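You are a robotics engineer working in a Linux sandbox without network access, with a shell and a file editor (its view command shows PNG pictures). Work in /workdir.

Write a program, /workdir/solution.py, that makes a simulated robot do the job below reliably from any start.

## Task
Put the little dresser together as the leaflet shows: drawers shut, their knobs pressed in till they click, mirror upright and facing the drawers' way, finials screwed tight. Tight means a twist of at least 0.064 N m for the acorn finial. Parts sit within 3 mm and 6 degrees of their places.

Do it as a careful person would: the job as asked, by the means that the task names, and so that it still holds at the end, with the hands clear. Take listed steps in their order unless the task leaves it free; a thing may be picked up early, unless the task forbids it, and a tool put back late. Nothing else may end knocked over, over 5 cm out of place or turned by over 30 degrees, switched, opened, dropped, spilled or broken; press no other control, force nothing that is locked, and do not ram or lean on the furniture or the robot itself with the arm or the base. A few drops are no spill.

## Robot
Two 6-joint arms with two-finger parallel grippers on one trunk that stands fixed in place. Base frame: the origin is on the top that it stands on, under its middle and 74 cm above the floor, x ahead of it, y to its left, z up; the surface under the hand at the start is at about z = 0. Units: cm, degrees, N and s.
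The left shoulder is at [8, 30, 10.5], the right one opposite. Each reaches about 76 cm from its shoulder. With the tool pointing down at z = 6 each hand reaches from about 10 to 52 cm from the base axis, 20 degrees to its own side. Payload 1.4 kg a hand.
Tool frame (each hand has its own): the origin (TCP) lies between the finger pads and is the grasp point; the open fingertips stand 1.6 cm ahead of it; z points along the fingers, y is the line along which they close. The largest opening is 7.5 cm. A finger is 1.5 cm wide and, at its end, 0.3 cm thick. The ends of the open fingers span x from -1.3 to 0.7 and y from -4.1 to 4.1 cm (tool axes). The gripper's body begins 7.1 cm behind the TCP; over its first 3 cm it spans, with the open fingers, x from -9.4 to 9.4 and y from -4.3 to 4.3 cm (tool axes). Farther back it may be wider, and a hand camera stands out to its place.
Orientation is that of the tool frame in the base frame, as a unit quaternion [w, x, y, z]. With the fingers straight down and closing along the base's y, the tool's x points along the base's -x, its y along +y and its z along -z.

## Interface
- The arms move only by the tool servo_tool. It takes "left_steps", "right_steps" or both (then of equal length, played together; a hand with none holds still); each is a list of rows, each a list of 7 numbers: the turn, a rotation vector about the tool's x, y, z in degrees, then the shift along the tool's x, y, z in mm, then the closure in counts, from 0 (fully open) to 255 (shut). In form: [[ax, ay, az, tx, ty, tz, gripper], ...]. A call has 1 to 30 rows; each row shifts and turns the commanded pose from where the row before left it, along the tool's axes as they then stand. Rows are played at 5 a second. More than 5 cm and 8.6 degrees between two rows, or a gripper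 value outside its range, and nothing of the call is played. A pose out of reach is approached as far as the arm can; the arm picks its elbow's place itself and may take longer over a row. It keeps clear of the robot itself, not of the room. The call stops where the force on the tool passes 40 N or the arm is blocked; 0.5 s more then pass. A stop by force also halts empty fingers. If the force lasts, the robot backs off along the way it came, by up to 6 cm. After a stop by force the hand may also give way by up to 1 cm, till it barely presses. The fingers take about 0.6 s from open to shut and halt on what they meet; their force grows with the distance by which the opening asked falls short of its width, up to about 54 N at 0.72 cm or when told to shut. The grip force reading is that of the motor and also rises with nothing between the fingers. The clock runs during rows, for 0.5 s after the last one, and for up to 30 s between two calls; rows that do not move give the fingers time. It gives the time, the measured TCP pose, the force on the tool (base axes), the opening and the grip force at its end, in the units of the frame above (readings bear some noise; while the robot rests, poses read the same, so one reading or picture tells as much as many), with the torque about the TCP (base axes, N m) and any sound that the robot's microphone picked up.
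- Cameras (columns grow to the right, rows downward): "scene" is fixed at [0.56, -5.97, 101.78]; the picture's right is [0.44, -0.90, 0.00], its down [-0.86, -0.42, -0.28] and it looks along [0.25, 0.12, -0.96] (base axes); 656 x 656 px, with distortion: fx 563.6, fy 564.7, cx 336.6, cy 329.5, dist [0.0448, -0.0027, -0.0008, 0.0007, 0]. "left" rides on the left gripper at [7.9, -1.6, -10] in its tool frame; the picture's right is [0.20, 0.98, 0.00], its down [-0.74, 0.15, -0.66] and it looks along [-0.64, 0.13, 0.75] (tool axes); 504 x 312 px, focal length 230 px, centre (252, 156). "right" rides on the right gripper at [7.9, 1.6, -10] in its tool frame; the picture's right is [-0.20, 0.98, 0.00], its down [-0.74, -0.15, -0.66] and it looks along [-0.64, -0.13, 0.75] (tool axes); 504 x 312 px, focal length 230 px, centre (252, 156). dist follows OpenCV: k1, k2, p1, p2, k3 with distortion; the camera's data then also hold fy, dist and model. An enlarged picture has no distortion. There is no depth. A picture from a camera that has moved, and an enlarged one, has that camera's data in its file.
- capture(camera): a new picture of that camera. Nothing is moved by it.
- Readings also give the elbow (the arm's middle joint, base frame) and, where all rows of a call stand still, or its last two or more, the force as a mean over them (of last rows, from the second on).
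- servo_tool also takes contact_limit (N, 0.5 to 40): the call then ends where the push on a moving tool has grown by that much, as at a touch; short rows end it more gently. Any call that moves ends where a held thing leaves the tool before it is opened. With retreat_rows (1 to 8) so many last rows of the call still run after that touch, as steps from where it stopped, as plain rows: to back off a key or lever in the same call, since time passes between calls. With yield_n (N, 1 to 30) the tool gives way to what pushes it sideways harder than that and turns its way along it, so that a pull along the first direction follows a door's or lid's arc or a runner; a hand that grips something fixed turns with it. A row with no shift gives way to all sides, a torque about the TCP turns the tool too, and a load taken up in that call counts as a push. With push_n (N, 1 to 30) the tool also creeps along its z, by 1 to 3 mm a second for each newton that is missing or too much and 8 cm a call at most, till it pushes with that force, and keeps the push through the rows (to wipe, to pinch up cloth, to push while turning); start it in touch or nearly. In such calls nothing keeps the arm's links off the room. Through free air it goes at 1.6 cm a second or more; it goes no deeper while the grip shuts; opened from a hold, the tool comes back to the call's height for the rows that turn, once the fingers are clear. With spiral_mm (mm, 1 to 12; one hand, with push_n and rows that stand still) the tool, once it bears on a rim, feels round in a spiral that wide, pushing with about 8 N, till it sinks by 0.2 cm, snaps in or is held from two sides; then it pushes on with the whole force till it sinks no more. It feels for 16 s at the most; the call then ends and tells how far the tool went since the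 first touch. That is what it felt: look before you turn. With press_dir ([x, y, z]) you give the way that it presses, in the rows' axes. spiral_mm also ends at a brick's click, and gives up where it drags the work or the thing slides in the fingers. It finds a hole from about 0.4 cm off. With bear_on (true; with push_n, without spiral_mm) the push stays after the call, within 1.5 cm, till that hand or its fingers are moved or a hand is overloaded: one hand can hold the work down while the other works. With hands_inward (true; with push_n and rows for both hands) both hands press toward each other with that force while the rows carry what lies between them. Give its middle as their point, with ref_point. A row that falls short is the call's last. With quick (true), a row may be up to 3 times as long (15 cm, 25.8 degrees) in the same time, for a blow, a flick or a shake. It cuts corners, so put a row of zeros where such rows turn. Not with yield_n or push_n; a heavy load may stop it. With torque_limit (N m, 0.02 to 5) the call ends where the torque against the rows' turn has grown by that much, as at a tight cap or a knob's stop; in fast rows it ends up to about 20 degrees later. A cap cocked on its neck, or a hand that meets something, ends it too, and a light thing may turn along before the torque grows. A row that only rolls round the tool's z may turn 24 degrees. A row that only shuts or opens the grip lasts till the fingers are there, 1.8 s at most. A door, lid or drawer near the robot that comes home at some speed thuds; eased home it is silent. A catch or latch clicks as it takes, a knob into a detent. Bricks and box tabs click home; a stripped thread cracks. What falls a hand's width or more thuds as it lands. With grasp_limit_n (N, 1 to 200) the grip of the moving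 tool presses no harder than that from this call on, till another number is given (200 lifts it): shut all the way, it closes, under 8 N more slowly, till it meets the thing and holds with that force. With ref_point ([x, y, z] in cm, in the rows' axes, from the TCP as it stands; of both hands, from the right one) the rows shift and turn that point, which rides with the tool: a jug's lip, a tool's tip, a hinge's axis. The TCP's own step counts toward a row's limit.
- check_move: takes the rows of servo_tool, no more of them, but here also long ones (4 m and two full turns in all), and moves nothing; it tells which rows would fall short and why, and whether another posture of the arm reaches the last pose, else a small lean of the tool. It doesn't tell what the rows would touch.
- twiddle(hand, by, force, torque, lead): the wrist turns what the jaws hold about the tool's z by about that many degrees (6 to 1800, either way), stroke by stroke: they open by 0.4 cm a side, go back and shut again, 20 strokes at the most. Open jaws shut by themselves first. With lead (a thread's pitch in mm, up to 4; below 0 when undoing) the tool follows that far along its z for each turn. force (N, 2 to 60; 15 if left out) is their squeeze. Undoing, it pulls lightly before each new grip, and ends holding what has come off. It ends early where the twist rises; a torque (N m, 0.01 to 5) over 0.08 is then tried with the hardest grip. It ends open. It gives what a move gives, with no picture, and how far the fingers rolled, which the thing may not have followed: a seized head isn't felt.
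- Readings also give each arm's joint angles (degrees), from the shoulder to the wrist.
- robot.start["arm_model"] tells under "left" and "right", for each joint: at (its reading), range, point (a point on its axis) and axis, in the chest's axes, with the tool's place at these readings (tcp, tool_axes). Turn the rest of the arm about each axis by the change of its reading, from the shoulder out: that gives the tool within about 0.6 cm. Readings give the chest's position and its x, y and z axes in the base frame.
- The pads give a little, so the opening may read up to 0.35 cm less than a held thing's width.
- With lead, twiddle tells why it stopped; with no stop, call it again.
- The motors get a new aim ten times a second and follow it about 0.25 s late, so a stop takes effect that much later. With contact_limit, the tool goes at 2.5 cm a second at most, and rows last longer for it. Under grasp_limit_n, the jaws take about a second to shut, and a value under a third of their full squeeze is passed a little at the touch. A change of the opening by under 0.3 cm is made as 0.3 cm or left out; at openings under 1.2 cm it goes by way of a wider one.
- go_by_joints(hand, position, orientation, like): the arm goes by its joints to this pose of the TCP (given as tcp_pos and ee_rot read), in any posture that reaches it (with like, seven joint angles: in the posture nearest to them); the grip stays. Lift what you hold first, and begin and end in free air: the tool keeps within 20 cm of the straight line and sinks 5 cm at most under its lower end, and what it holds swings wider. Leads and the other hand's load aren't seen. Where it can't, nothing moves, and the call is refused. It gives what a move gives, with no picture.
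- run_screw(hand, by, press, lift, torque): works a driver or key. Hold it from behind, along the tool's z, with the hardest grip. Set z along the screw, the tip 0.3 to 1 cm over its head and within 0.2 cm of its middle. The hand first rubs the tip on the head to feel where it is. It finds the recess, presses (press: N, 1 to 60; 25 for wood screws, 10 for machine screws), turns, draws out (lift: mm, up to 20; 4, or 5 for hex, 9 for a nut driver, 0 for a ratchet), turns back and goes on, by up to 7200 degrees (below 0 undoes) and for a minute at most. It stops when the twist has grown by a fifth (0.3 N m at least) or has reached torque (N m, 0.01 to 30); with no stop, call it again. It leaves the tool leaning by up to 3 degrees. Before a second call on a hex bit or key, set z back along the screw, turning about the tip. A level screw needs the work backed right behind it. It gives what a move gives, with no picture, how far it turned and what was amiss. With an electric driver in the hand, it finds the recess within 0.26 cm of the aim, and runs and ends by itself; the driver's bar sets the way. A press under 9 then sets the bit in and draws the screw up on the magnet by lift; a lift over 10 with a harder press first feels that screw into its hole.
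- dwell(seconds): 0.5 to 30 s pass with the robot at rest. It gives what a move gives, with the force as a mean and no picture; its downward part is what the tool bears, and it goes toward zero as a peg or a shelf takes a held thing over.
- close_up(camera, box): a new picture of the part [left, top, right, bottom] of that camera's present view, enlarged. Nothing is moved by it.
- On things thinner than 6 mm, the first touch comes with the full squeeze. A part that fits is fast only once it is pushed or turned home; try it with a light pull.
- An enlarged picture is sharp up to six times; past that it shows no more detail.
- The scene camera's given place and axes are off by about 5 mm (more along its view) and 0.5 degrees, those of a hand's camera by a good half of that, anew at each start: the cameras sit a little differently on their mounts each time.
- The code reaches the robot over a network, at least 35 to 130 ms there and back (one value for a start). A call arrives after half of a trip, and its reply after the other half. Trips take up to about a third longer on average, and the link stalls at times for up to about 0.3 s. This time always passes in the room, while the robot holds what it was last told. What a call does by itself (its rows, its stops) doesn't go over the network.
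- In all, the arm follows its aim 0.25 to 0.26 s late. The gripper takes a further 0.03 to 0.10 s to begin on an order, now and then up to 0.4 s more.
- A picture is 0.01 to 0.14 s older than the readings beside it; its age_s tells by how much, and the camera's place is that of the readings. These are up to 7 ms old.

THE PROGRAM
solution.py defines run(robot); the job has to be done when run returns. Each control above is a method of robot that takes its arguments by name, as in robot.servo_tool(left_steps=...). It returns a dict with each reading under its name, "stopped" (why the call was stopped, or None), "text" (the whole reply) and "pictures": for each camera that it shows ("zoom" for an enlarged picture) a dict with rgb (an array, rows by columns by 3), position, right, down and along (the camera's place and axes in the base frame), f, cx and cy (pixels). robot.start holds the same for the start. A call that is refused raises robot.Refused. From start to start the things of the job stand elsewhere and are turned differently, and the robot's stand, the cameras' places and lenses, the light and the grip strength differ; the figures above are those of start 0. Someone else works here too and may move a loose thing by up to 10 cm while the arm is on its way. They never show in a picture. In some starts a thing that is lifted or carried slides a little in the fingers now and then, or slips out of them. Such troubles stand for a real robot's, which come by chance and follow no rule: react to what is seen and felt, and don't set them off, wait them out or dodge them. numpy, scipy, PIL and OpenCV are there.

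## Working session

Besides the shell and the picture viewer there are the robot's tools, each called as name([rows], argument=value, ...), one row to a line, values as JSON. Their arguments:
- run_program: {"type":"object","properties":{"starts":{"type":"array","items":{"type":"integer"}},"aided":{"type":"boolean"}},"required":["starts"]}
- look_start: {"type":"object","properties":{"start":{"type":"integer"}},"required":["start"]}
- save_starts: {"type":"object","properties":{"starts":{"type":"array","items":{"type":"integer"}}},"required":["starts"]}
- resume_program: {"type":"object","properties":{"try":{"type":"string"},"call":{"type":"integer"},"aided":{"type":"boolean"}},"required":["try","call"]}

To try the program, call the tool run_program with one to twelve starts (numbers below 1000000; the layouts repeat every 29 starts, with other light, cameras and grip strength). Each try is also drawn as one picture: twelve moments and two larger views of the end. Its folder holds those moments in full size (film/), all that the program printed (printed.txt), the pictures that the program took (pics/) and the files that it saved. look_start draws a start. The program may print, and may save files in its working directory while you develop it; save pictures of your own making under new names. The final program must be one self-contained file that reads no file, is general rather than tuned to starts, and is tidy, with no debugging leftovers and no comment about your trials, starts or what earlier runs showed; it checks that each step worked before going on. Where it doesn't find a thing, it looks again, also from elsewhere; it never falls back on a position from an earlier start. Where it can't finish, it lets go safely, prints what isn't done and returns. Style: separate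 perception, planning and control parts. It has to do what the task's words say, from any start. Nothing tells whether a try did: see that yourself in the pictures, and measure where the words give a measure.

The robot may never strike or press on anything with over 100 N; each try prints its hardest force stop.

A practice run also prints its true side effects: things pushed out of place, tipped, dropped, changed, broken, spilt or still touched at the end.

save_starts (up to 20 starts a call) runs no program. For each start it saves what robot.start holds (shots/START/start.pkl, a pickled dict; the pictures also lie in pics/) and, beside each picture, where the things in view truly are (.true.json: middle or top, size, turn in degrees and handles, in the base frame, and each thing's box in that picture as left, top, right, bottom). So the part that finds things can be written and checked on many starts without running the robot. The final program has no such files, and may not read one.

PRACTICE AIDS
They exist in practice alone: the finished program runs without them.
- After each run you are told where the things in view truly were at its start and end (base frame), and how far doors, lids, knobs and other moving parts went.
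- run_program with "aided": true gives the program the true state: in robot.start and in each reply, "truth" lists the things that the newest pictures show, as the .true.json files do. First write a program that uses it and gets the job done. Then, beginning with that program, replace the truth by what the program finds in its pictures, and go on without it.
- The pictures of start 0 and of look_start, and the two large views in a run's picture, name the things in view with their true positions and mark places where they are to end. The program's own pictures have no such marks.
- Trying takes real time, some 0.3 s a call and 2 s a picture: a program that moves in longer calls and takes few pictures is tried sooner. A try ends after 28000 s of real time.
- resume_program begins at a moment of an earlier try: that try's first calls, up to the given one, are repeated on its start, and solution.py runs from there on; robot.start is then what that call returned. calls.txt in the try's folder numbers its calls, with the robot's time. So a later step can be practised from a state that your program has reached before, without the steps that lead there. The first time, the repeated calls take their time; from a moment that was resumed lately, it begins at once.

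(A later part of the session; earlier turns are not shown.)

```bash
cd /workdir; cat src/60_job.py
```

```text
# ======================================================================================================
# The job
# ======================================================================================================

TIGHT = 0.1  # N m: the twist to be felt on a finial, with a margin over the 0.064 asked for
SETBACKS = (Trouble, ArithmeticError, LookupError, TypeError, ValueError, StopIteration)


class Job(Worker):
    """The leaflet's steps. After trouble each is begun again, and goes on from what has been reached."""

    def __init__(self, robot):
        super().__init__(robot)
        self.shutting, self.clicked = {}, []

    def survey(self):
        bench = self.bench
        if not bench.board.known:
            views = bench.find_board()
            if bench.find(bench.chest, views, bench.board.middle, 14):
                for finial in bench.finials:
                    bench.find(finial, views, apply(bench.board.pose, (25, -5, 0)), 24)
        if not bench.chest.known:
            self.search(bench.chest)
        for finial in sorted(bench.finials, key=lambda part: not part.known):
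            with contextlib.suppress(Trouble):
                self.locate(finial)

    def set_chest(self):
        """Slides the chest to where both arms can work on it, with its front toward the robot."""
        chest = self.bench.chest
        if not chest.known:
            self.search(chest)
        for _ in range(6):
            route = self.planner.chest_route()
            self.clear(self.planner.work_zones(route))
            if not route:
                return
            choice = self.planner.drag(route)
            if choice is None:
                raise Trouble('the chest cannot be reached')
            hand = choice.hand
            self.take(chest, choice, 45)
            self.make_way(hand, [frame @ choice.grip.tool for frame in choice.end[::4]])
            hand.glide(*[frame @ inverse(chest.local) for frame in choice.end], pace=0.5, free=False)
            self.let_go(hand)
            if not self.look([hand], [chest], doubt=2, least=0.48):
                self.locate(chest)

    def clear(self, zones):
        """Moves the parts that lie about out of some zones, where a hand can get at them."""
        for part in self.bench.loose()[1:]:
            if part.parent is None and box_gaps(moved_beads(part.pose[None], part.kind.beads), zones)[0] < 0.3:
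                self.locate(part)
                choice = self.planner.station(part, zones=zones)
                if choice:
                    self.move(part, choice)

    def drawer_seat(self, index):
        return Seat(self.bench.drawers[index], self.bench.chest, shift((5.3, -5.3)[index], -5.635, 4.02), EY, (0, 9.63, 0), 9.63,
                    0.8, ((0.06, 0.4, 0.08), (0.5, 0.3, 0.6)), (1.5, 0, 0), (0, 0, 0.1))

    def put_drawer(self, index):
        """Slides a drawer in by its front. At the right one the wrist leans away, to leave room for the other arm."""
        seat, hand = self.drawer_seat(index), self.link.left
        if seat.part.parent is seat.base:
            return self.shut_again(seat)
        lean = 0.25 * (index == 0)
        self.fetch(seat, [hand], seat.depth + 1.8, 3.0, lambda tool: -1.5 * abs(tool[:3, 2] @ seat.base.pose[:3, 0] - lean))
        grip = inverse(seat.part.local)
        lifting = [shift(z=rise) @ turn_about((0, -0.25, 2.1), EX, tilt) @ grip for rise, tilt in ((1.5, 5), (3.0, 15), (4.2, 25))]
        shutting = self.shutting[seat.part] = shift(0, -1.25, 1.0) @ turn(EX, 25) @ pose(axes=grip[:3, :3]) @ pose(-FINGERTIP)
        ahead = [seat.pose(3.0) @ tool for tool in [grip] + lifting] + [seat.pose() @ shutting]
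        self.hold_chest(hand.other, seat, self.swept(hand, ahead, 3.0, 5 * seat.way_in), 14)
        self.enter(hand, seat, 1.5, 1.5)
        for short in (6.0, 3.0):
            hand.glide(seat.tool(short), pace=0.15, free=False)
            if seat.short() > short + 0.5:
                hand.press(seat.tool(short), 1.5 * seat.way_in, seat.entry, 0.3, 14)
                hand.relax()
        self.check(seat)
        if seat.short() > 5:
            raise Trouble('the drawer jams')
        seat.local = shift(z=-0.15) @ seat.local
        self.leave(hand, seat, [seat.part.pose @ tool for tool in lifting])
        self.check(seat, first=True)
        return self.shut_drawer(hand, seat, shutting)

    def hold_chest(self, hand, *arguments, **wishes):
        if not self.brace(hand, *arguments, **wishes):
            self.planner.failures.append((hand.other, hand.other.pose))
            raise Trouble('there is no room to hold the chest down')

    def shut_drawer(self, hand, seat, shutting):
        """Pushes a drawer in with the shut fingers, which have a given pose in its frame."""
        before = seat.pose(seat.short() + 0.9) @ shutting
        hand.glide(shift(z=max(hand.pose[2, 3] - before[2, 3], 2.2)) @ before)
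        hand.set_gap(0, 15)
        hand.glide(before)
        hand.glide(seat.pose() @ shutting, pace=0.12, free=False)
        for force in (3, 7, 12):
            hand.press(seat.pose() @ shutting, force * seat.way_in, apply(seat.pose() @ shutting, FINGERTIP))
            seat.part.place(seat.pose(np.clip((seat.pose() @ shutting - hand.pose)[:3, 3] @ seat.way_in, 0, 3)))
            hand.relax()
            self.check(seat, first=True)
            if seat.short() < 0.15:
                break
        hand.glide(seat.pose(1.5) @ shutting, shift(z=2.5) @ seat.pose(1.5) @ shutting)
        self.unbrace(hand.other)
        if seat.short() > 0.25:
            raise Trouble('the drawer would not shut')

    def shut_again(self, seat):
        """Looks at a drawer in the chest, and shuts it, beside its knob, if it stands open."""
        hand, seat.local = self.link.left, shift(z=-0.15) @ seat.local
        self.rest(hand.other)
        self.watch(hand, apply(seat.part.pose, list(itertools.product((-5, 5), (-3, 0), (-2, 2)))), toward=seat.way_in - EZ)
        if not any(self.look([hand], [seat.part, seat.base], doubt=doubt) for doubt in (1, 4)):
            raise Trouble('the drawer is not where it was')
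        if seat.short() > 0.2:
            shutting = shift(x=-2.8) @ self.shutting[seat.part]
            self.travel(hand, hand.reach(shift(z=4) @ seat.pose(seat.short() + 0.9) @ shutting))
            self.hold_chest(hand.other, seat, self.swept(hand, [seat.pose() @ shutting], 3.0), 14)
            self.shut_drawer(hand, seat, shutting)

    def check_drawers(self):
        for index in (0, 1):
            self.shut_again(self.drawer_seat(index))

    def knob_seat(self, index):
        return Seat(self.bench.knobs[index], self.bench.drawers[index], shift(0, -0.99, 0.1) @ turn(EX, -90), EZ, (0, 0, 0.88), 0.88,
                    0.3, ((0.02, 0.02, 0.2), (1.0, 1.0, 0)))

    def put_knob(self, index):
        """Sets a knob into its hole and presses it home. One that is in the hole already is gripped anew there."""
        seat, hand = self.knob_seat(index), self.link.left

        def liking(tool):
            along = tool[:3, 2] @ seat.way_in
            return 2 * along if along > 0.6 else -99

        if seat.part in self.clicked:
            return
        entered = seat.part.parent is seat.base
        if entered:
            choice = self.planner.choose(seat.part, [], [hand], liking)
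            if choice is None:
                raise Trouble('the knob cannot be reached')
            self.take(seat.part, choice, 54)
            seat.local = seat.local @ turn(EZ, yaw_of(inverse(seat.pose()) @ seat.part.pose))
        else:
            self.fetch(seat, [hand], seat.depth + 1.6, 0, liking, 54)
        try:
            self.hold_chest(hand.other, seat, self.swept(hand, [seat.tool(0)], 3.5, 14 * seat.way_in), 22)
            self.link.sounds.clear()
            if not entered:
                self.enter(hand, seat, 2.0, 2.0)
            self.click_in(hand, seat)
        finally:
            if hand.load and seat.caught:
                self.leave(hand, seat)
        self.check(seat)
        self.unbrace(hand.other)

    def click_in(self, hand, seat):
        """Presses a knob harder and harder till it is heard. The other hand bears down and pushes back."""
        other = hand.other
        with contextlib.suppress(Blocked):
            for force in (5, 8, 11, 14, 16, 18, 21):
                holding = -max(22, 10 + force) * EZ - 0.7 * max(force - 7, 0) * seat.way_in
                self.link.play({hand: hand.pressing(seat.tool(0), force * seat.way_in, seat.entry, 0.05, 10),
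                                other: other.pressing(other.bracing, holding, apply(other.bracing, FINGERTIP))})
                if self.link.heard('snap', 'click'):
                    break
                self.check(seat)
        self.link.play({hand: hand.easing(), other: other.easing()})
        if not self.link.heard('snap', 'click'):
            raise Trouble('the knob did not click')
        self.clicked.append(seat.part)
        self.check(seat)

    def rail_seat(self):
        return Seat(self.bench.rail, self.bench.chest, shift(0, 2.07, 6.6), -EZ, (0, 0, 0), 0.8, 0.4,
                    ((0.05, 0.05, 0.1), (3.0, 0.5, 0.4)), (11, 3.2, 0), (0.35, 0.3, 0), (6.0, 0.4, 0))

    def post_seat(self, index):
        return Seat(self.bench.posts[index], self.bench.chest, flat((-8.8, 8.8)[index], 2.07, 6.64, 180 * index), -EZ, (0, 0, 0), 1.95, 0.5,
                    ((0.03, 0.03, 0.15), (1.0, 1.0, 1.5)), (7, 7, 0), (0.35, 0.35, 0), (0.6, 0.6, 0))

    def put_tenon(self, seat):
        """Sets the rail or a post into the chest's top, while the other hand holds the chest down and watches."""
        if seat.part.parent is seat.base:
            return
        hand = self.fetch(seat, self.link.hands, seat.depth + 2.0, 0, force=54)
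        ahead = self.swept(hand, [seat.tool(seat.depth + 0.6, 1, 1), seat.tool(0)], hand.gap + 1.5, 15 * seat.way_in)
        across = seat.entry - hand.camera.pose[:3, 3]
        braced = self.brace(hand.other, seat, ahead, 16, blind=5.0, across=across)
        if not braced:
            self.watch_entry(hand, seat, across=across)
        self.hook_in(hand, seat, 5.0 if braced else 2.2, (5, 10, 15, 20, 27))
        self.leave(hand, seat)
        self.check(seat)
        self.unbrace(hand.other)

    def mirror_seat(self):
        return Seat(self.bench.mirror, self.bench.chest, shift(0, 2.11, 10.84), -EZ, (0, -0.04, 7.52), 2.73, 0.6,
                    ((0.1, 0.08, 0.05), (9.0, 0.3, 0.4)), (0, 2.5, 0), (0.1, 0, 0), (7.9, 0, 0))

    def put_mirror(self):
        seat, axes = self.mirror_seat(), self.bench.chest.pose[:3, :3]
        if seat.part.parent is seat.base:
            return
        hover = seat.depth + 0.8
        hand = self.fetch(seat, self.link.hands, hover, 0, force=45, before=3.0)
        self.watch_entry(hand, seat, across=axes[:, 0], toward=axes[:, 1])
        self.check(seat, first=True)
        self.pass_between(hand, seat, hover)
        self.hook_in(hand, seat, 1.5)
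        self.line_up(hand, seat, 1.7)
        hand.glide(seat.tool(0), pace=0.08, free=False)
        if not self.push_home(hand, seat, (1.5, 3, 6)):
            raise Trouble('the mirror would not go into its cradles')
        self.leave(hand, seat)
        seat.part.pivot = pose(MIRROR_PINS)
        self.see_mirror(self.link.hands, seat)

    def see_mirror(self, hands, seat):
        """Measures the hung mirror, with as much of its posts as shows."""
        if not any(self.look(hands, [seat.part], seat.landmarks(1.2), True, doubt, self.bench.posts + [seat.base], 0.42) for doubt in (1, 3)):
            raise Trouble('the mirror is not where it was')

    def pass_between(self, hand, seat, hover):
        """Brings the mirror in between the cradles from the front."""
        for _ in range(5):
            for _ in range(2):
                hand.settle(seat.stages(hover, 0, 1.7)[0] @ inverse(seat.part.local), tries=3)
                self.check(seat)
            hand.glide(seat.tool(hover), pace=0.12, free=False)
            self.check(seat)
            if norm(seat.aside()) < 0.5 and seat.part.angle_to(seat.pose()) < 3:
                return
        raise Trouble('the mirror would not pass between the posts')

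    def finial_seat(self, index):
        """The seat on a post for the finial that is on it, or else for one that is held or lies nearest."""
        post = self.bench.posts[index]
        finial = min((part for part in self.bench.finials if part.parent is not self.bench.posts[1 - index]),
                     key=lambda part: (part.parent is None, not part.known, norm(part.middle - post.middle)))
        return Seat(finial, post, shift(z=14.45), -EZ, (0, 0, 0), 1.05, 0.31, ((0.03, 0.03, 0.2), (1.5, 1.5, 0)))

    def put_finial(self, index):
        seat = self.finial_seat(index)
        if seat.part.parent is not seat.base:
            hand = self.fetch(seat, self.link.hands, seat.depth + 2.1, 0.6, force=20)
            self.watch_entry(hand, seat, across=[seat.entry - hand.camera.pose[:3, 3], EZ])
            self.enter(hand, seat, 1.5, 4)
            self.link.sounds.clear()
            self.leave(hand, seat)
            fallen = self.link.heard('thud')
        else:
            fallen = not any(self.watch(hand, seat.landmarks(2.0), across=EZ) and self.see_finial(hand, seat, True)
                             for hand in self.free_hands(seat.entry))
        if fallen:
            self.lose(seat.part)
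            raise Trouble('the finial has fallen off')
        self.screw_down(self.link.hands[index], seat)

    def see_finial(self, hand, seat, wide):
        """Measures a finial on its stud. Tells whether it is there."""
        dresser = [self.bench.chest, self.bench.mirror] + self.bench.posts
        return any(self.look([hand], [seat.part], seat.landmarks(2.0), wide, doubt, dresser) for wide, doubt in ((wide, 0.6), (True, 2.0)))

    def screw_down(self, hand, seat):
        """Turns a finial down its stud. Once it is tight, the fingers slip on it at a twist that their squeeze sets."""
        finial, gap = seat.part, 3.6
        swing = self.planner.swing(hand, finial, gap)
        if len(swing) < 8:
            raise Trouble('there is no room to turn the finial')
        tools = pose(apply(finial.pose, finial.kind.head)) @ np.array(swing)
        self.make_way(hand, tools[::3])
        self.open_up(hand, gap)
        self.travel(hand, hand.reach(shift(z=3.0) @ tools[0] @ shift(z=-1.0)))
        self.hold_chest(hand.other, seat, self.swept(hand, tools[::3], gap), 16, blind=0.0)
        heights, idle, tight, squeeze = [], [], 0, 18
        for _ in range(1100 // len(swing)):
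            if not self.see_finial(hand, seat, not heights):
                raise Trouble('the finial is not on its stud')
            heights.append(seat.short())
            running = len(idle) < 3 or 0.14 < heights[-1] < heights[-4] - 0.03
            torque = self.stroke(hand, finial, swing, 8 if running else squeeze)
            if torque is not None and running:
                idle.append(torque)
            elif torque is not None:
                tight = tight + 1 if torque - np.median(idle[-6:]) > TIGHT else 0
                squeeze = min(squeeze + (heights[-1] < 0.2), 40)
            if tight == 2:
                break
        hand.glide(shift(z=3.0) @ hand.pose @ shift(z=-1.0), pace=0.4)
        self.unbrace(hand.other)
        if tight < 2 or heights[-1] > 0.25:
            raise Trouble('the finial would not screw down')

    def mirror_lean(self):
        return np.degrees(difference(self.bench.chest.pose, self.bench.mirror.pose)[3])

    def set_upright(self):
        """Stands the hung mirror upright, and looks from the side whether it stays so."""
        seat, lean = self.mirror_seat(), 9.0
        mirror, ahead = seat.part, seat.base.pose[:3, 1]
        choice = self.planner.choose(mirror, [seat.pose()], self.link.hands)
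        if choice is None:
            raise Trouble('the mirror cannot be reached')
        hand = choice.hand
        for count in range(7):
            self.watch(hand.other, mirror.surroundings(0), across=ahead,
                       spheres=self.swept(hand, [shift(z=rise) @ seat.pose() @ choice.grip.tool for rise in (0, 4)], 4.6))
            for _ in range(2):
                self.see_mirror([hand.other], seat)
            if abs(self.mirror_lean()) < 2.2 + 0.4 * count:
                return
            lean = float(np.clip(lean - 0.7 * self.mirror_lean() * (count > 0), 0, 15))
            choice.start = mirror.pose
            self.take(mirror, choice, 20)
            self.rehang(hand, seat, lean)
            self.link.call('dwell', seconds=12)
        raise Trouble('the mirror will not stay upright')

    def rehang(self, hand, seat, lean):
        """Sets the mirror's pins down against the rear cheeks of the cradles, which keep it from rolling backward."""
        aim = seat.pose() @ shift(y=0.55) @ turn_about(MIRROR_PINS, EX, lean) @ inverse(seat.part.local)
        try:
            hand.relax()
            hand.glide(shift(z=0.3) @ hand.pose, shift(z=0.3) @ aim, pace=0.08, free=False)
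            hand.glide(shift(z=-0.15) @ aim, pace=0.05, free=False)
        finally:
            hand.load = None
            seat.part.ride(seat.base, seat.pose(), seat.play, pose(MIRROR_PINS))
            hand.relax()
            for gap in (1.7, 2.3, 3.2, 4.2):
                hand.set_gap(gap)
        hand.glide(pose(self.planner.room(hand).retreat(hand.posture, 2.5)) @ hand.pose, pace=0.3)

    def clear_hands(self):
        for hand in self.link.hands:
            self.rest(hand)

    def steps(self):
        def both(name, action):
            return [(f'{name} {index + 1}', functools.partial(action, index)) for index in (0, 1)]

        return [('survey', self.survey), ('chest', self.set_chest), *both('drawer', self.put_drawer), *both('knob', self.put_knob),
                ('rail', lambda: self.put_tenon(self.rail_seat())), *both('post', lambda index: self.put_tenon(self.post_seat(index))),
                ('mirror', self.put_mirror), *both('finial', self.put_finial), ('drawers shut', self.check_drawers),
                ('mirror upright', self.set_upright), ('hands clear', self.clear_hands)]

    def attempt(self, name, step):
        """Does a step. After trouble it sees how things stand, and tries again."""
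        self.planner.failures.clear()
        for count in range(7):
            try:
                if count:
                    self.recover(afresh=count > 1)
                    self.regain_chest()
                return step()
            except SETBACKS as trouble:
                print(f'{name}: {trouble}')
        raise Trouble(f'{name} failed')

    def regain_chest(self):
        """Sets the chest back if it has been moved, as long as it can be taken by its sockets."""
        bench = self.bench
        if bench.board.known and not any(post.parent is bench.chest for post in bench.posts) and len(self.planner.chest_route()) > 6:
            if all(not hand.load or self.put_away(hand) for hand in self.link.hands):
                self.set_chest()

    def give_up(self):
        """Sets down what the hands hold, and takes them clear."""
        for action in (self.ease_off, *(functools.partial(self.unload, hand) for hand in self.link.hands), self.clear_hands):
            with contextlib.suppress(*SETBACKS):
                action()

    def unload(self, hand):
        if hand.load and not self.put_away(hand):
            part = hand.load
            spot = next(places[0] for places in itertools.islice(self.planner.places(part), 1, None) if places)
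            level = apply(spot, part.shape.middle) - part.middle
            self.set_down(hand, shift(*level[:2], BOARD_TOP - part.corners[:, 2].min()) @ part.pose)


def run(robot):
    job = Job(robot)
    steps = job.steps()
    for index, (name, step) in enumerate(steps):
        try:
            job.attempt(name, step)
        except Trouble:
            job.give_up()
            print('Not done:', ', '.join(name for name, _ in steps[index:]))
            return
    print('The dresser is assembled.')
```

```bash
cd /workdir; cat src/25_kit.py | sed -n 60,133p; cat src/30_vision.py | sed -n 120,330p
```

```text
# How the kit is laid out in the holders of its board, with the play that each holder leaves (cm, degrees).
KIT = [(DRAWER, shift(-20.5, y, 2.82) @ turn(EX, -1.6) @ shift(y=-4.3), (0.3, 0.3, 0.02), (0.2, 0.1, 1.5)) for y in (-7.1, 6.4)]
KIT += [(KNOB, shift(-31.5, y, 2.39) @ turn(EX, -90), (0.1, 0.02, 0.2), (1.0, 3.0, 0)) for y in (1.0, -7.0)]
KIT += [(RAIL, shift(23.5, -2.5, BOARD_TOP), (0.2, 0.08, 0.02), (3.0, 0.1, 0.7))]
KIT += [(POST, flat(x, -9.5, BOARD_TOP, yaw), (0.1, 0.1, 0.03), (4.0, 4.0, 3.0)) for x, yaw in ((17.5, 0), (24.5, 180))]
KIT += [(MIRROR, shift(23.5, 5.5, BOARD_TOP), (0.2, 0.08, 0.02), (2.0, 0.1, 0.7))]


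class Seat:
    """Where a part belongs on another one.

    It goes in along an axis, first touches at the point mouth (both in its own frame) and then has depth to go.
    Once in by catch, it has surely found the opening. In place, it has some play (cm, degrees) about that point.
    It is offered with a lean (a rotation vector in degrees) and shifted by an offset. Where the half sizes of its end
    are given as corner, the lean makes a corner lead, which is set inside the opening by that offset."""

    def __init__(self, part, base, local, axis, mouth, depth, catch, play, lean=(0, 0, 0), offset=(0, 0, 0), corner=(0, 0, 0)):
        self.part, self.base, self.local, self.depth, self.catch, self.play = part, base, local, depth, catch, play
        self.axis, self.mouth, self.lean, self.offset, self.corner = (np.array(v, float) for v in (axis, mouth, lean, offset, corner))
        self.cornered, self.until = self.corner.any(), 0.0

    @property
    def inward(self):
        """Signs that lead from the leading corner to the middle of the part's end."""
        return np.sign(np.cross(self.lean, self.axis)) if self.cornered else np.ones(3)

    @property
    def tip(self):
        return self.mouth - self.inward * self.corner

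    def pose(self, short=0.0, offset=0.0, lean=0.0):
        """The part's pose when it still has so far to go, with shares of its offset and its lean."""
        leaning = self.lean * lean
        return (self.base.pose @ self.local @ pose(offset * self.inward * self.offset - short * self.axis)
                @ turn_about(self.tip, leaning, norm(leaning)))

    def stages(self, hover, until, before=0.0):
        """The part's poses as it comes, from so far before its line if at all, to hover short of the seat, and goes in."""
        coming = [pose(-before * self.base.pose[:3, 1]) @ self.pose(hover)] if before else []
        return coming + [self.pose(hover), self.pose(until)]

    def tool(self, *stage):
        """The pose of the tool that holds the part at such a stage."""
        return self.pose(*stage) @ inverse(self.part.local)

    @property
    def way_in(self):
        return self.pose()[:3, :3] @ self.axis

    @property
    def entry(self):
        return apply(self.pose(self.depth), self.mouth)

    def landmarks(self, room=0.0):
        """Points round the part's leading end, just before it enters."""
        corners = self.part.shape.corners
        leading = corners[np.abs((corners - self.mouth) @ self.axis) < 0.3]
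        leading = np.array(list(itertools.product(*zip(leading.min(0) - room, leading.max(0) + room))))
        return apply(self.pose(self.depth + 0.5), leading)

    def short(self, point=None):
        """How far the part, or a point of it, still has to go."""
        point = self.mouth if point is None else point
        return float((apply(self.pose(), point) - apply(self.part.pose, point)) @ self.way_in)

    @property
    def caught(self):
        """Whether the part is so far in that it has surely found its opening."""
        return self.short() < self.depth - self.catch and norm(self.aside()) < 0.5

    def aside(self):
        """How far the part's leading end lies beside its line, as a vector."""
        return apply(self.part.pose, self.mouth) - apply(self.pose(self.short()), self.mouth)
    inside = (np.sum(centres ** 2, 1) - along ** 2 < spheres[:, 3] ** 2) & (along > spheres[:, 3])
    return np.where(inside, along, 1e3).min(1, initial=1e3)


class Outline:
    """Points on the edges of one part that a view should show, with the change of looks across each."""

    def __init__(self, view, node, scene, spacing=4.0, most=300):
        self.view, self.node = view, node
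        frame, eye = node.pose, view.camera.pose[:3, 3]
        edges = node.shape.edges
        front = np.einsum('nkc,nc->nk', edges[:, 2:], apply(inverse(frame), eye) - edges[:, 0]) > 0
        rim = front[:, 0] != front[:, 1]
        crease = node.shape.creased & (np.sum(edges[:, 2] * edges[:, 3], 1) < 0.87) & front.all(1)
        ends = apply(frame, edges[:, :2])
        pixels, depths = view.project(ends)
        far = np.maximum(np.linalg.norm(ends.mean(1) - eye, axis=1), 8)
        lengths = np.where(depths.min(1) > 2, np.linalg.norm(pixels[:, 1] - pixels[:, 0], axis=1), 1e9)
        lengths = np.minimum(lengths, 1.5 * np.linalg.norm(ends[:, 1] - ends[:, 0], axis=1) * view.focal[0] / far)
        lengths *= (rim | crease) & (depths.max(1) > 2)
        total = np.r_[0, np.cumsum(lengths)]
        marks = np.arange(spacing / 2, total[-1], spacing)
        self.edge = np.searchsorted(total, marks) - 1
        self.share = (marks - total[self.edge]) / lengths[self.edge]
        self.points = edges[self.edge, 0] + self.share[:, None] * (edges[self.edge, 1] - edges[self.edge, 0])
        self.tangents = unit(edges[self.edge, 1] - edges[self.edge, 0])
        self.change = self.known = np.zeros(len(marks))
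        pixels, depths = view.project(apply(frame, self.points))
        self._keep(np.flatnonzero(view.inside(pixels, 3) & (depths > 2)), 3 * most)
        if len(self.points):
            self._keep(self._telling(scene, eye), most)
        self.anchor, self.normals = self.in_picture()

    def _keep(self, chosen, most):
        chosen = chosen[np.linspace(0, len(chosen) - 1, min(len(chosen), most)).astype(int)]
        for name in ('edge', 'share', 'points', 'tangents', 'change', 'known'):
            setattr(self, name, getattr(self, name)[chosen])

    def _telling(self, scene, eye):
        """Casts rays to both sides of each point and gives the points that are seen and whose sides differ."""
        world = apply(self.node.pose, self.points)
        pixels, normals = self.in_picture()
        offsets = np.array([-0.25, 0.25, -1.6, 1.6])
        rays = self.view.rays(pixels[None] + offsets[:, None, None] * normals[None]).reshape(-1, 3)
        depth, owner, material, normal = cast(scene, eye, rays)
        depth, owner, material = (a.reshape(4, -1) for a in (depth, owner, material))
        normal = normal.reshape(4, -1, 3)
        far = np.linalg.norm(world - eye, axis=1)
        slack = 0.03 + 2.5 * far / self.view.focal[0]
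        own = owner == scene.index(self.node)
        seen = (own[:2] & (np.abs(depth[:2] - far) < 3 * slack)).any(0) & (depth[:2] > far - 3 * slack).all(0)
        seen &= screened(self.view.screens, eye, rays[:len(far)]) > far
        jump = np.abs(depth[0] - depth[1]) > 2 * slack
        differs = jump | (material[0] != material[1]) | (np.sum(normal[0] * normal[1], 1) < 0.8)
        clear = (own[2:] | (depth[2:] > far - 4 * slack)).all(0)
        looks = LOOKS[material[2:]]
        looks[..., 0] += 0.45 * (np.clip(normal[2:, :, 2], -0.5, 1) - 1)
        self.change = looks[1] - looks[0]
        self.known = ~np.isin(material[2:], (UNKNOWN, GLASS, STEEL)).any(0)
        return np.flatnonzero(seen & differs & clear)

    def in_picture(self):
        """Pixels of the points and the unit normals of their edges."""
        frame = self.node.pose
        pixels = self.view.project(apply(frame, self.points))[0]
        along = unit(self.view.project(apply(frame, self.points + 0.01 * self.tangents))[0] - pixels)
        return pixels, np.c_[-along[:, 1], along[:, 0]]

    def strengths(self, reach):
        """For steps from -reach to reach across each point, how well the picture agrees with the edge expected."""
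        line = self.anchor[:, None] + np.arange(-reach - 1, reach + 2)[None, :, None] * self.normals[:, None]
        along = np.c_[self.normals[:, 1], -self.normals[:, 0]][:, None]
        profile = sum(self.view.sample(line + k * along) for k in (-1.5, 0, 1.5)) / 3
        slope, known = (profile[:, 2:] - profile[:, :-2]) / 2, self.known[:, None]
        tint, expected = self.change[:, None, 1:], self.change[:, None, 0]
        size = np.linalg.norm(tint, axis=2)
        hue = np.sum(slope[..., 1:] * tint, 2) / np.maximum(size, 1e-6)
        light = np.where(known & (np.abs(expected) > 0.3) & (slope[..., 0] * expected < 0), 0.35, 1) * np.abs(slope[..., 0])
        tinted = np.clip(hue / (0.04 * size + 1e-6), 0.15, 1) * np.hypot(light, np.maximum(hue, 0))
        plain = np.hypot(light, 0.6 * np.linalg.norm(slope[..., 1:], axis=2))
        return np.where(known & (size > 0.2), tinted, plain) * self.view.inside(line[:, 1:-1], 1)

    def peaks(self, reach):
        """Where the strengths peak (pixels off each point) and how far each peak is to be trusted."""
        strength = self.strengths(reach + 1)
        left, mid, right = strength[:, :-2], strength[:, 1:-1], strength[:, 2:]
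        peaks = np.where((mid > left) & (mid >= right), mid, 0)
        places = np.arange(-reach, reach + 1) + 0.5 * (left - right) / np.minimum(left - 2 * mid + right, -1e-9) * (peaks > 0)
        nearby = cv2.dilate(peaks, np.ones((1, 9)))
        return places, peaks ** 2 / (peaks ** 2 + 0.025 ** 2) * (0.4 + 0.6 * peaks / np.maximum(nearby, 1e-6))

    def search(self, reach):
        self.found, self.trust = self.peaks(reach)
        self.grain = 0.8 + 0.012 * self.view.focal[0] / np.median(self.view.project(apply(self.node.pose, self.points))[1])

    def misfit(self, width):
        """Distance (pixels) from each point to its likeliest edge, and the weight that it deserves."""
        moved = np.sum((self.view.project(apply(self.node.pose, self.points))[0] - self.anchor) * self.normals, 1)
        gaps = self.found - moved[:, None]
        weights = self.trust / (1 + (gaps / (width * self.grain)) ** 2) ** 2
        best = weights.argmax(1)[:, None]
        return np.take_along_axis(gaps, best, 1)[:, 0], np.take_along_axis(weights, best, 1)[:, 0]

    def jacobian(self, free):
        """Motion of each point across its edge for small steps of the free nodes."""
        camera = self.view.camera.pose
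        world = apply(self.node.pose, self.points)
        local = apply(inverse(camera), world)
        across = self.normals * self.view.focal / local[:, 2:]
        pull = np.c_[across, -np.sum(across * local[:, :2], 1) / local[:, 2]] @ camera[:3, :3].T
        result = np.zeros((len(world), 6 * len(free)))
        for index, node in enumerate(free):
            sign = (node in self.node.chain()) - (node in self.view.camera.chain())
            if sign:
                frame = node.pose
                result[:, 6 * index:6 * index + 6] = sign * np.c_[pull @ frame[:3, :3],
                                                                  np.cross(world - frame[:3, 3], pull) @ frame[:3, :3]]
        return result


class Fit:
    """Moves free nodes so that the edges of parts lie on the pictures' edges.

    Each node's covariance holds it near the pose that it had when the fit was set up."""

    def __init__(self, free, scene):
        self.free, self.scene = list(free), scene
        self.priors = [node.local.copy() for node in free]
        self.cov = block_diag(*[node.cov + 1e-9 * np.eye(6) for node in free])
        self.held = np.linalg.inv(self.cov)
        self.outlines = []

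    def undo(self):
        for node, prior in zip(self.free, self.priors):
            node.local = prior.copy()

    def cov_of(self, node):
        start = 6 * self.free.index(node)
        return self.cov[start:start + 6, start:start + 6]

    def _outlines(self, pairs, most):
        outlines = (Outline(view, node, self.scene, most=most if node in self.free else most // 2) for view, node in pairs)
        return [outline for outline in outlines if len(outline.points) > 5]

    def _step(self, step):
        for index, node in enumerate(self.free):
            node.local = displaced(node.local, step[6 * index:6 * index + 6])

    def hunt(self, pairs, nodes=None):
        """Tries many poses of some free nodes, as far off as their doubt allows, and goes to the best."""
        nodes = nodes or self.free
        random, reach = np.random.default_rng(0), 50
        root = np.linalg.cholesky(np.linalg.inv(self.held))
        root = root[:, np.repeat([node in nodes for node in self.free], 6)]
        for scale in (1.0, 0.35):
            outlines = self._outlines(pairs, 160)
            if not outlines:
                return
            motion = np.vstack([outline.jacobian(self.free) for outline in outlines]) @ root
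            _, sizes, axes = np.linalg.svd(motion / np.sqrt(len(motion)), full_matrices=False)
            if sizes[0] * scale < 1.2:
                return
            sizes, axes = sizes[sizes > 0.4], axes[sizes > 0.4]
            motion = (motion @ axes.T).astype(np.float32)
            trust = np.vstack([outline.peaks(reach)[1] for outline in outlines]).astype(np.float32)
            tries = np.vstack([np.zeros(len(sizes)), random.normal(0, 1.2 * scale, (2000, len(sizes)))])
            for blur in np.geomspace(np.clip(sizes[0] * scale / 5, 1, 4), 0.8, 7):
                table = cv2.GaussianBlur(trust, (25, 1), blur) * blur * 2.5
                table = np.pad(np.minimum(table, 1), ((0, 0), (1, 1)))
                places = np.clip(np.rint(tries.astype(np.float32) @ motion.T).astype(int) + reach + 1, 0, 2 * reach + 2)
                scores = table[np.arange(len(table)), places].mean(1) - 0.003 * np.sum(tries ** 2, 1)
                best = tries[np.argsort(-scores)[:25]]
                noise = random.normal(size=(600, len(sizes))) * np.minimum(0.6 * scale, 1.2 * blur / sizes)
                tries = np.vstack([best, np.tile(best, (24, 1)) + noise])
            self._step(root @ axes.T @ best[0])
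            if np.abs(motion @ best[0]).mean() < 3:
                return

    def refine(self, pairs, widths=(3.0, 1.8)):
        """Least squares on the nearest edges."""
        for widest in widths:
            self.outlines = self._outlines(pairs, 320)
            for outline in self.outlines:
                outline.search(10)
            for width in np.geomspace(widest, 1.0, 5):
                information = self.held.copy()
                pull = -self.held @ np.concatenate([difference(p, node.local) for p, node in zip(self.priors, self.free)])
                for outline in self.outlines:
                    gaps, weights = outline.misfit(width)
                    jacobian = outline.jacobian(self.free)
                    weighted = jacobian.T * weights / (2.0 * outline.grain) ** 2
                    information += weighted @ jacobian
                    pull += weighted @ gaps
                self._step(np.linalg.solve(information, pull))
        self.cov = np.linalg.inv(information)

    def evidence(self, node=None, views=None):
        """The share of a part's outline that was found in the pictures, or in some of them, and the number of points on it."""
        weights = [outline.misfit(2.0)[1] for outline in self.outlines
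                   if node in (None, outline.node) and (views is None or outline.view in views)]
        weights = np.concatenate(weights + [np.zeros(0)])
        return float(weights.sum() / max(len(weights), 1)), len(weights)


class ColourMap:
    """A view's materials, with what the known parts hide or explain."""

    STEP = 3

    def __init__(self, view, scene):
        self.view, self.chances = view, view.likeness()
```

```bash
cd /workdir; cat dev/s12.py; cat dev/s11.py; cat dev/harness.py; cat dev/build.py; cat dev/ed.py
```

```text
import lib
from s11 import *
C=list(cases(sorted(glob.glob('/workdir/runs/050_start*')+glob.glob('/workdir/runs/048_start*'))))
C+= [('/workdir/runs/'+r,c,None) for r,c in (('048_start12',845),('048_start17',654),('048_start17',893),('048_start17',931),('050_start2',879),('050_start27',920),('050_start27',927),('050_start9',651),('050_start28',931),('048_start11',925))]
part=int(sys.argv[1]); Bs=[eval(a) for a in sys.argv[2:]]; E=[]
for r,c,true in C[part::2]:
    row=[]
    for B in Bs:
        lib.GATE,lib.LOS,lib.ISO=B
        job,views,subj=load_measure(r,c); b=job.bench; h=[h for h in job.link.hands if h.load][0]; s=job.seat
        b.measure(views,subj); f=b.last_fit
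        ev=[o.misfit(2.0)[1].mean() for o in f.outlines if o.node is h.load and o.view.camera is not h.camera]
        row+=[s.depth-s.short() if true is None else norm((h.load.middle-apply(s.base.pose,(0,0,12)))[:2]-true),np.mean(ev) if ev else np.nan]
    if true is None or max(row[::2])>0.22: print(r[-11:],c,'IN' if true is None else '',np.array(row))
    if true is not None: E.append(row)
print(len(E),np.nanmean(E,0))
from lib import *
import re
def cases(runs,most=3):
    for r in runs:
        T={}
        for l in open(r+'/truth.txt'):
            c,t,x=json.loads(l); T[c]=x
        calls=[int(m[1]) for m in re.finditer(r'\[(\d+) \S+\s+check finial in (-0\.\d+)',open(r+'/log.txt').read())]
        groups=[]
        for c in calls:
            if not groups or c-groups[-1][-1]>60: groups.append([])
            groups[-1].append(c)
        for g in groups:
            for c in g[:1]+g[1:][-1:]:
                x=T.get(c,[]); f=[a for a in x if 'finial' in a[0] and a[1][2]>22.9]; p=[a for a in x if 'post' in a[0]]
                if not(f and len(p)==2): continue
                P=np.array([a[1][:2] for a in p]); d=P[0]-P[1]; d/=norm(d); F=np.array(max(f,key=lambda a:a[1][2])[1][:2])
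                yield r,c,min((F-s for s in (P[0]+0.5*d,P[1]-0.5*d)),key=norm)
if __name__=='__main__':
  E=[]
  for r,c,true in cases(sorted(glob.glob('/workdir/runs/050_start*'))):
    job,views,subj=load_measure(r,c); b=job.bench; h=[h for h in job.link.hands if h.load][0]; s=job.seat
    wv=[v for v in views if v.camera is h.other.camera]
    if not wv: continue
    ray=unit((s.entry-h.other.camera.pose[:3,3])*(1,1,0))[:2]; side=np.array([-ray[1],ray[0]])
    def err(): e=(h.load.middle-apply(s.base.pose,(0,0,12)))[:2]-true; return e@ray,e@side
    b.measure(views,subj); e0=err(); out=[]
    for n in (s.base,h.load): n.doubt(1.0,1.0,pose(s.entry))
    fit=Fit([s.base,h.load],b.scene()); pairs=[(v,p) for v in wv for p in (s.base,h.load)]; fit.refine(pairs); fit.refine(pairs); e1=err()
    E.append((*e0,*e1)); print(r[-7:],c,h.side[0],'ray',ray.round(1),'far %.0f'%norm(s.entry-h.other.camera.pose[:3,3]),'joint %.2f %.2f  watcher %.2f %.2f'%E[-1],'ev %.2f %.2f'%(fit.evidence(s.base)[0],fit.evidence(h.load)[0]))
  print(np.mean(E,0),np.std(E,0))


# ---------------------------------------------------------------- development harness
import json, sys, pickle, io, base64, time, traceback, zlib
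np.set_printoptions(precision=2, suppress=True, linewidth=200)
KINDS = {k.name: k for k in (BOARD, CHEST, DRAWER, KNOB, RAIL, POST, MIRROR, FINIAL)}
DEV = dict(calls=0, pics=0, t=0.0, n=0, log=open('log.txt', 'w') if 'OFFLINE' not in globals() else None, cpu=time.process_time())
CLASSES = {c.__name__: c for c in list(globals().values()) if isinstance(c, type) and c.__module__ == Job.__module__}

def log(*a, show=False):
    s = '[%d %.0fs] ' % (DEV['calls'], DEV['t']) + ' '.join(str(x) for x in a)
    if DEV['log']: DEV['log'].write(s + '\n'); DEV['log'].flush()
    if show or DEV.get('verbose'): print(s)

def dumps(obj, job):
    ids = {id(job.link.robot): ('robot',), id(job.bench.start): ('start',)}
    for n, k in KINDS.items(): ids[id(k)] = ('kind', n); ids[id(k.shape)] = ('shape', n)
    for n, c in CLASSES.items(): ids[id(c)] = ('class', n)
    for h in job.link.hands: ids[id(h.node.shape)] = ('fingers', h.gap)
    class P(pickle.Pickler):
        def persistent_id(self, o): return ids.get(id(o))
    f = io.BytesIO(); P(f).dump(obj); return f.getvalue()

def loads(data, robot, start):
    class U(pickle.Unpickler):
        def persistent_load(self, p):
            return {'robot': lambda: robot, 'start': lambda: start, 'kind': lambda: KINDS[p[1]], 'shape': lambda: KINDS[p[1]].shape,
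                    'class': lambda: CLASSES[p[1]], 'fingers': lambda: finger_shape(p[1])}[p[0]]()
    return U(io.BytesIO(data)).load()

View.__getstate__ = lambda self: {k: v for k, v in self.__dict__.items() if k not in ('rgb', 'looks')}
View.__copy__ = lambda self: (lambda v: (v.__dict__.update(self.__dict__), v)[1])(View.__new__(View))
def around(cls, name):
    def deco(f):
        old = getattr(cls, name); setattr(cls, name, lambda self, *a, **k: f(old, self, *a, **k))
    return deco

@around(View, '__init__')
def _(old, self, picture, *a, **k):
    old(self, picture, *a, **k); self.meta = {k: v for k, v in picture.items() if k != 'rgb'}

@around(Link, 'call')
def _(old, self, name, **k):
    r = old(self, name, **k); DEV['calls'] += 1; DEV['t'] = r.get('t', DEV['t'])
    if name in ('capture', 'close_up'):
        DEV['pics'] += 1; key = k['camera'] if name == 'capture' else 'zoom'
        r['pictures'][key]['file'] = '%03d_%s' % (DEV['calls'], key)
        cv2.imwrite('p%s.png' % r['pictures'][key]['file'], np.ascontiguousarray(r['pictures'][key]['rgb'][..., ::-1]), [cv2.IMWRITE_PNG_COMPRESSION, 1])
    else:
        DEV['reply'] = r
        extra = [l for l in str(r.get('text', '')).split('\n') if not l.startswith(('left_', 'right_', 't:', 'chest '))]
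        extra = [l for l in extra if l.strip() and 'joints allow a turn' not in l and 'stops so far' not in l]
        if extra or r.get('stopped'): log('REPLY', extra, r.get('stopped'), [a for a in r if not a.startswith(('left', 'right', 'chest')) and a not in ('t', 'text', 'stopped', 'pictures')])
    if r.get('truth'):
        if DEV['log']:
            with open('truth.txt', 'a') as f: f.write(json.dumps([DEV['calls'], DEV['t'], [[t['name'], t['centre'], t.get('yaw'), t.get('tilt')] for t in r['truth']]]) + '\n')
        DEV['truth'] = r['truth']; now = [(t['centre'], t['tilt']) for t in r['truth'] if 'arched' in t['name']]
        if now and now != DEV.get('mirror') and now[0][0][2] > 18.3 and now[0][0][2] < 19: log('TRUE mirror', now)
        DEV['mirror'] = now or DEV.get('mirror')
    return r

@around(Bench, 'measure')
def _(old, self, views, subjects=(), *a):
    job = DEV['job']
    if DEV['log'] and DEV.get('dump', True):
        DEV['n'] += 1; open('m%04d.pkl' % DEV['calls'], 'wb').write(dumps((job, views, list(subjects)), job))
    before = [n.pose for n in list(subjects) + [h.node for h in self.link.hands]]; t = time.process_time()
    r = old(self, views, subjects, *a); fit = self.last_fit
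    log('  measure', len(views), ' '.join('%s ev %.2f/%d mv %.2f/%.1f' % (p.name, *fit.evidence(p), *distance(b, p.pose)) + ('' if p in r else ' ABSENT') for p, b in zip(subjects, before)),
        'hands', ' '.join('%.2f/%.1f' % distance(b, h.pose) for b, h in zip(before[-2:], self.link.hands)), 'cpu %.1f' % (time.process_time() - t))
    return r

@around(Hand, 'aims')
def _(old, self, postures):
    slack = self.kinematics.slack(np.atleast_2d(postures))
    if slack.min() < 2.5: log('  near limit', self.side, np.atleast_2d(postures)[slack.argmin()].round(1))
    return old(self, postures)

@around(Hand, 'aim_anew')
def _(old, self, command):
    b = self.push
    try: old(self, command)
    finally: log('  AIM ANEW', self.side, b, '->', self.push)

@around(Hand, 'glide')
def _(old, self, *tools, **k):
    q = self.posture; old(self, *tools, **k); goal = self.kinematics.solve(tools[-1])
    log('  glide', self.side, 'want', goal - q, 'left', goal - self.posture, 'err', tools[-1][:3, 3] - self.pose[:3, 3])

@around(Hand, 'press')
def _(old, self, tool, force, point, *a, **k):
    local = apply(inverse(self.pose), point); old(self, tool, force, point, *a, **k)
    log('  press', self.side, force.round(1), a, 'moved', apply(self.pose, local) - point, 'turned', np.degrees(rotvec(self.pose @ inverse(tool))).round(1))

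@around(Hand, 'set_gap')
def _(old, self, gap, force=None):
    old(self, gap, force); log('  gap', self.side, gap, force, '->', self.gap, DEV['reply'].get(self.side + '_grasp_force'))

@around(Worker, 'travel')
def _(old, self, hand, goal, *a, **k):
    t = time.process_time(); old(self, hand, goal, *a, **k)
    log(' travel', hand.side, 'to', hand.pose[:3, 3], 'q', goal.round(0), 'left', goal - hand.posture, 'cpu %.1f' % (time.process_time() - t))

@around(Worker, 'take')
def _(old, self, part, choice, *a, **k):
    tool = choice.start @ choice.grip.tool
    log('take', part.name, choice.hand.side, 'z', tool[:3, 2], 'x', tool[:3, 0], 'depth', apply(inverse(choice.grip.tool), choice.grip.point)[2].round(2), 'score %.2f' % choice.score)
    return old(self, part, choice, *a, **k)

@around(Worker, 'check')
def _(old, self, seat, *a, **k):
    try: return old(self, seat, *a, **k)
    finally: log(' check', seat.part.name, 'in %.2f tip %.2f' % (seat.depth - seat.short(), seat.depth - seat.short(seat.tip)), 'aside', seat.base.pose[:3, :3].T @ seat.aside(), 'turn', np.degrees(difference(seat.pose(), seat.part.pose)[3:]).round(1))

def run(robot):
    if globals().get('RESUME'):
        job, first, DEV['t'], start = loads(zlib.decompress(base64.b64decode(RESUME)), robot, None)
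        job.bench.start = {k: dict(v, rgb=np.zeros(v['shape'], np.uint8)) for k, v in start.items()}
        DEV['calls'] = RESUME_CALL
    else:
        job, first = Job(robot), 0
    DEV['job'] = job
    job.__dict__.setdefault('dropped', []); job.__dict__.setdefault('shutting', {}); job.__dict__.setdefault('seat', None); job.__dict__.setdefault('clicked', [])
    job.planner.__dict__.setdefault('failures', [])
    if globals().get('FIRST'): first = [n.replace(' ', '') for n, _ in job.steps()].index(FIRST)
    start = {k: dict({a: b for a, b in v.items() if a != 'rgb'}, shape=v['rgb'].shape) for k, v in job.bench.start.items()}
    for k, v in job.bench.start.items(): v['file'] = '000_' + k
    wall = time.time()
    for index, (name, step) in list(enumerate(job.steps()))[first:]:
        if DEV['log']: open('state_%s_%d.pkl' % (name.replace(' ', ''), DEV['calls']), 'wb').write(dumps((job, index, DEV['t'], start), job))
        log('==', name)
        try: job.attempt(name, step) if hasattr(job, 'attempt') else step()
        except Exception as e:
            log('FAILED', name, repr(e), show=True); log(traceback.format_exc(), show=not isinstance(e, Trouble)); break
        if name.replace(' ', '') == globals().get('LAST'):
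            if DEV['log']: open('state_end_%d.pkl' % DEV['calls'], 'wb').write(dumps((job, index + 1, DEV['t'], start), job))
            break
    log('end pics', DEV['pics'], 'cpu %.0f' % (time.process_time() - DEV['cpu']), 'wall %.0f' % (time.time() - wall), show=True)

@around(Bench, 'orient')
def _(old, self, part, views):
    b = part.pose; r = old(self, part, views); log(' orient', part.name, '%.2f' % r, part.middle, part.pose[:3, 2], 'was', b[:3, 2]); return r

@around(Bench, 'find')
def _(old, self, part, views, *a, **k):
    t = time.process_time(); r = old(self, part, views, *a, **k); log(' find', part.name, r, '%.2f' % self.last_score, part.middle, 'cpu %.1f' % (time.process_time() - t)); return r

def print(*a, _print=print, **k):
    s = ' '.join(str(x) for x in a)
    if sys.exc_info()[1] is not None and not s.startswith('['):
        tb = traceback.extract_tb(sys.exc_info()[2])
        log('TROUBLE', s, '<', ' '.join(f.name for f in tb if f.name not in ('_', '<lambda>', 'attempt')))
        if not isinstance(sys.exc_info()[1], Trouble): log(traceback.format_exc())
        s = '[%d] %s' % (DEV['calls'], s[:110])
    _print(s, **k)

@around(Bench, 'missing')
def _(old, self, parts):
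    shares, ev = [], Fit.evidence
    def spy(fit, node=None, *a):
        r = ev(fit, node, *a)
        if len(fit.free) == 1 and fit.free[0] in parts and node is None: shares.append('%s %.2f/%d' % (fit.free[0].name[:3], *r))
        return r
    Fit.evidence = spy; t = time.process_time()
    try: r = old(self, parts)
    finally: Fit.evidence = ev
    log(' review', ' '.join(shares), 'MISSING' if r else '', [p.name for p in r], 'cpu %.1f' % (time.process_time() - t)); return r

@around(Worker, 'stroke')
def _(old, self, hand, finial, swing, squeeze):
    r = old(self, hand, finial, swing, squeeze); log(' stroke', len(swing), squeeze, r and round(r, 3), 'short %.2f' % (finial.local[2, 3] - 14.45)); return r

@around(Job, 'mirror_lean')
def _(old, self):
    r = old(self); log(' lean %.1f' % r, [(t['centre'], t['tilt']) for t in DEV.get('truth') or [] if 'arched' in t['name']]); return r
import sys,glob,base64,zlib,re
# usage: build.py final | [last=STEP] [resume=runs/X/state_name_call.pkl] [extra.py ...]
t=''.join(open(f).read() for f in sorted(glob.glob('/workdir/src/*.py')))
if 'final' not in sys.argv:
    t+=open('/workdir/dev/harness.py').read()
    for a in sys.argv[1:]:
        if a.startswith('last='): t+='\nLAST=%r\n'%a[5:]
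        elif a.startswith('first='): t+='\nFIRST=%r\n'%a[6:]
        elif a.startswith('resume='):
            f=glob.glob(a[7:]+'*')[0]; c=int(re.findall(r'(\d+)\.pkl',f)[0]); print(f,'call',c)
            t+='\nRESUME=%r\nRESUME_CALL=%d\n'%(base64.b64encode(zlib.compress(open(f,'rb').read())).decode(),c)
        else: t+='\n'+open(a).read()
open('/workdir/solution.py','w').write(t.rstrip('\n')+'\n'); compile(t,'solution.py','exec')
def sub(f,a,b,n=1):
    f='/workdir/src/'+[x for x in __import__('os').listdir('/workdir/src') if x.startswith(f)][0] if len(f)==2 else f
    t=open(f).read(); assert t.count(a)>=1,(f,a); open(f,'w').write(t.replace(a,b) if n==0 else t.replace(a,b,n))
def cut(f,a,b,new):
    f='/workdir/src/'+[x for x in __import__('os').listdir('/workdir/src') if x.startswith(f)][0] if len(f)==2 else f
    t=open(f).read(); i=t.index(a); j=t.index(b,i) if b else len(t); open(f,'w').write(t[:i]+new+t[j:])
```

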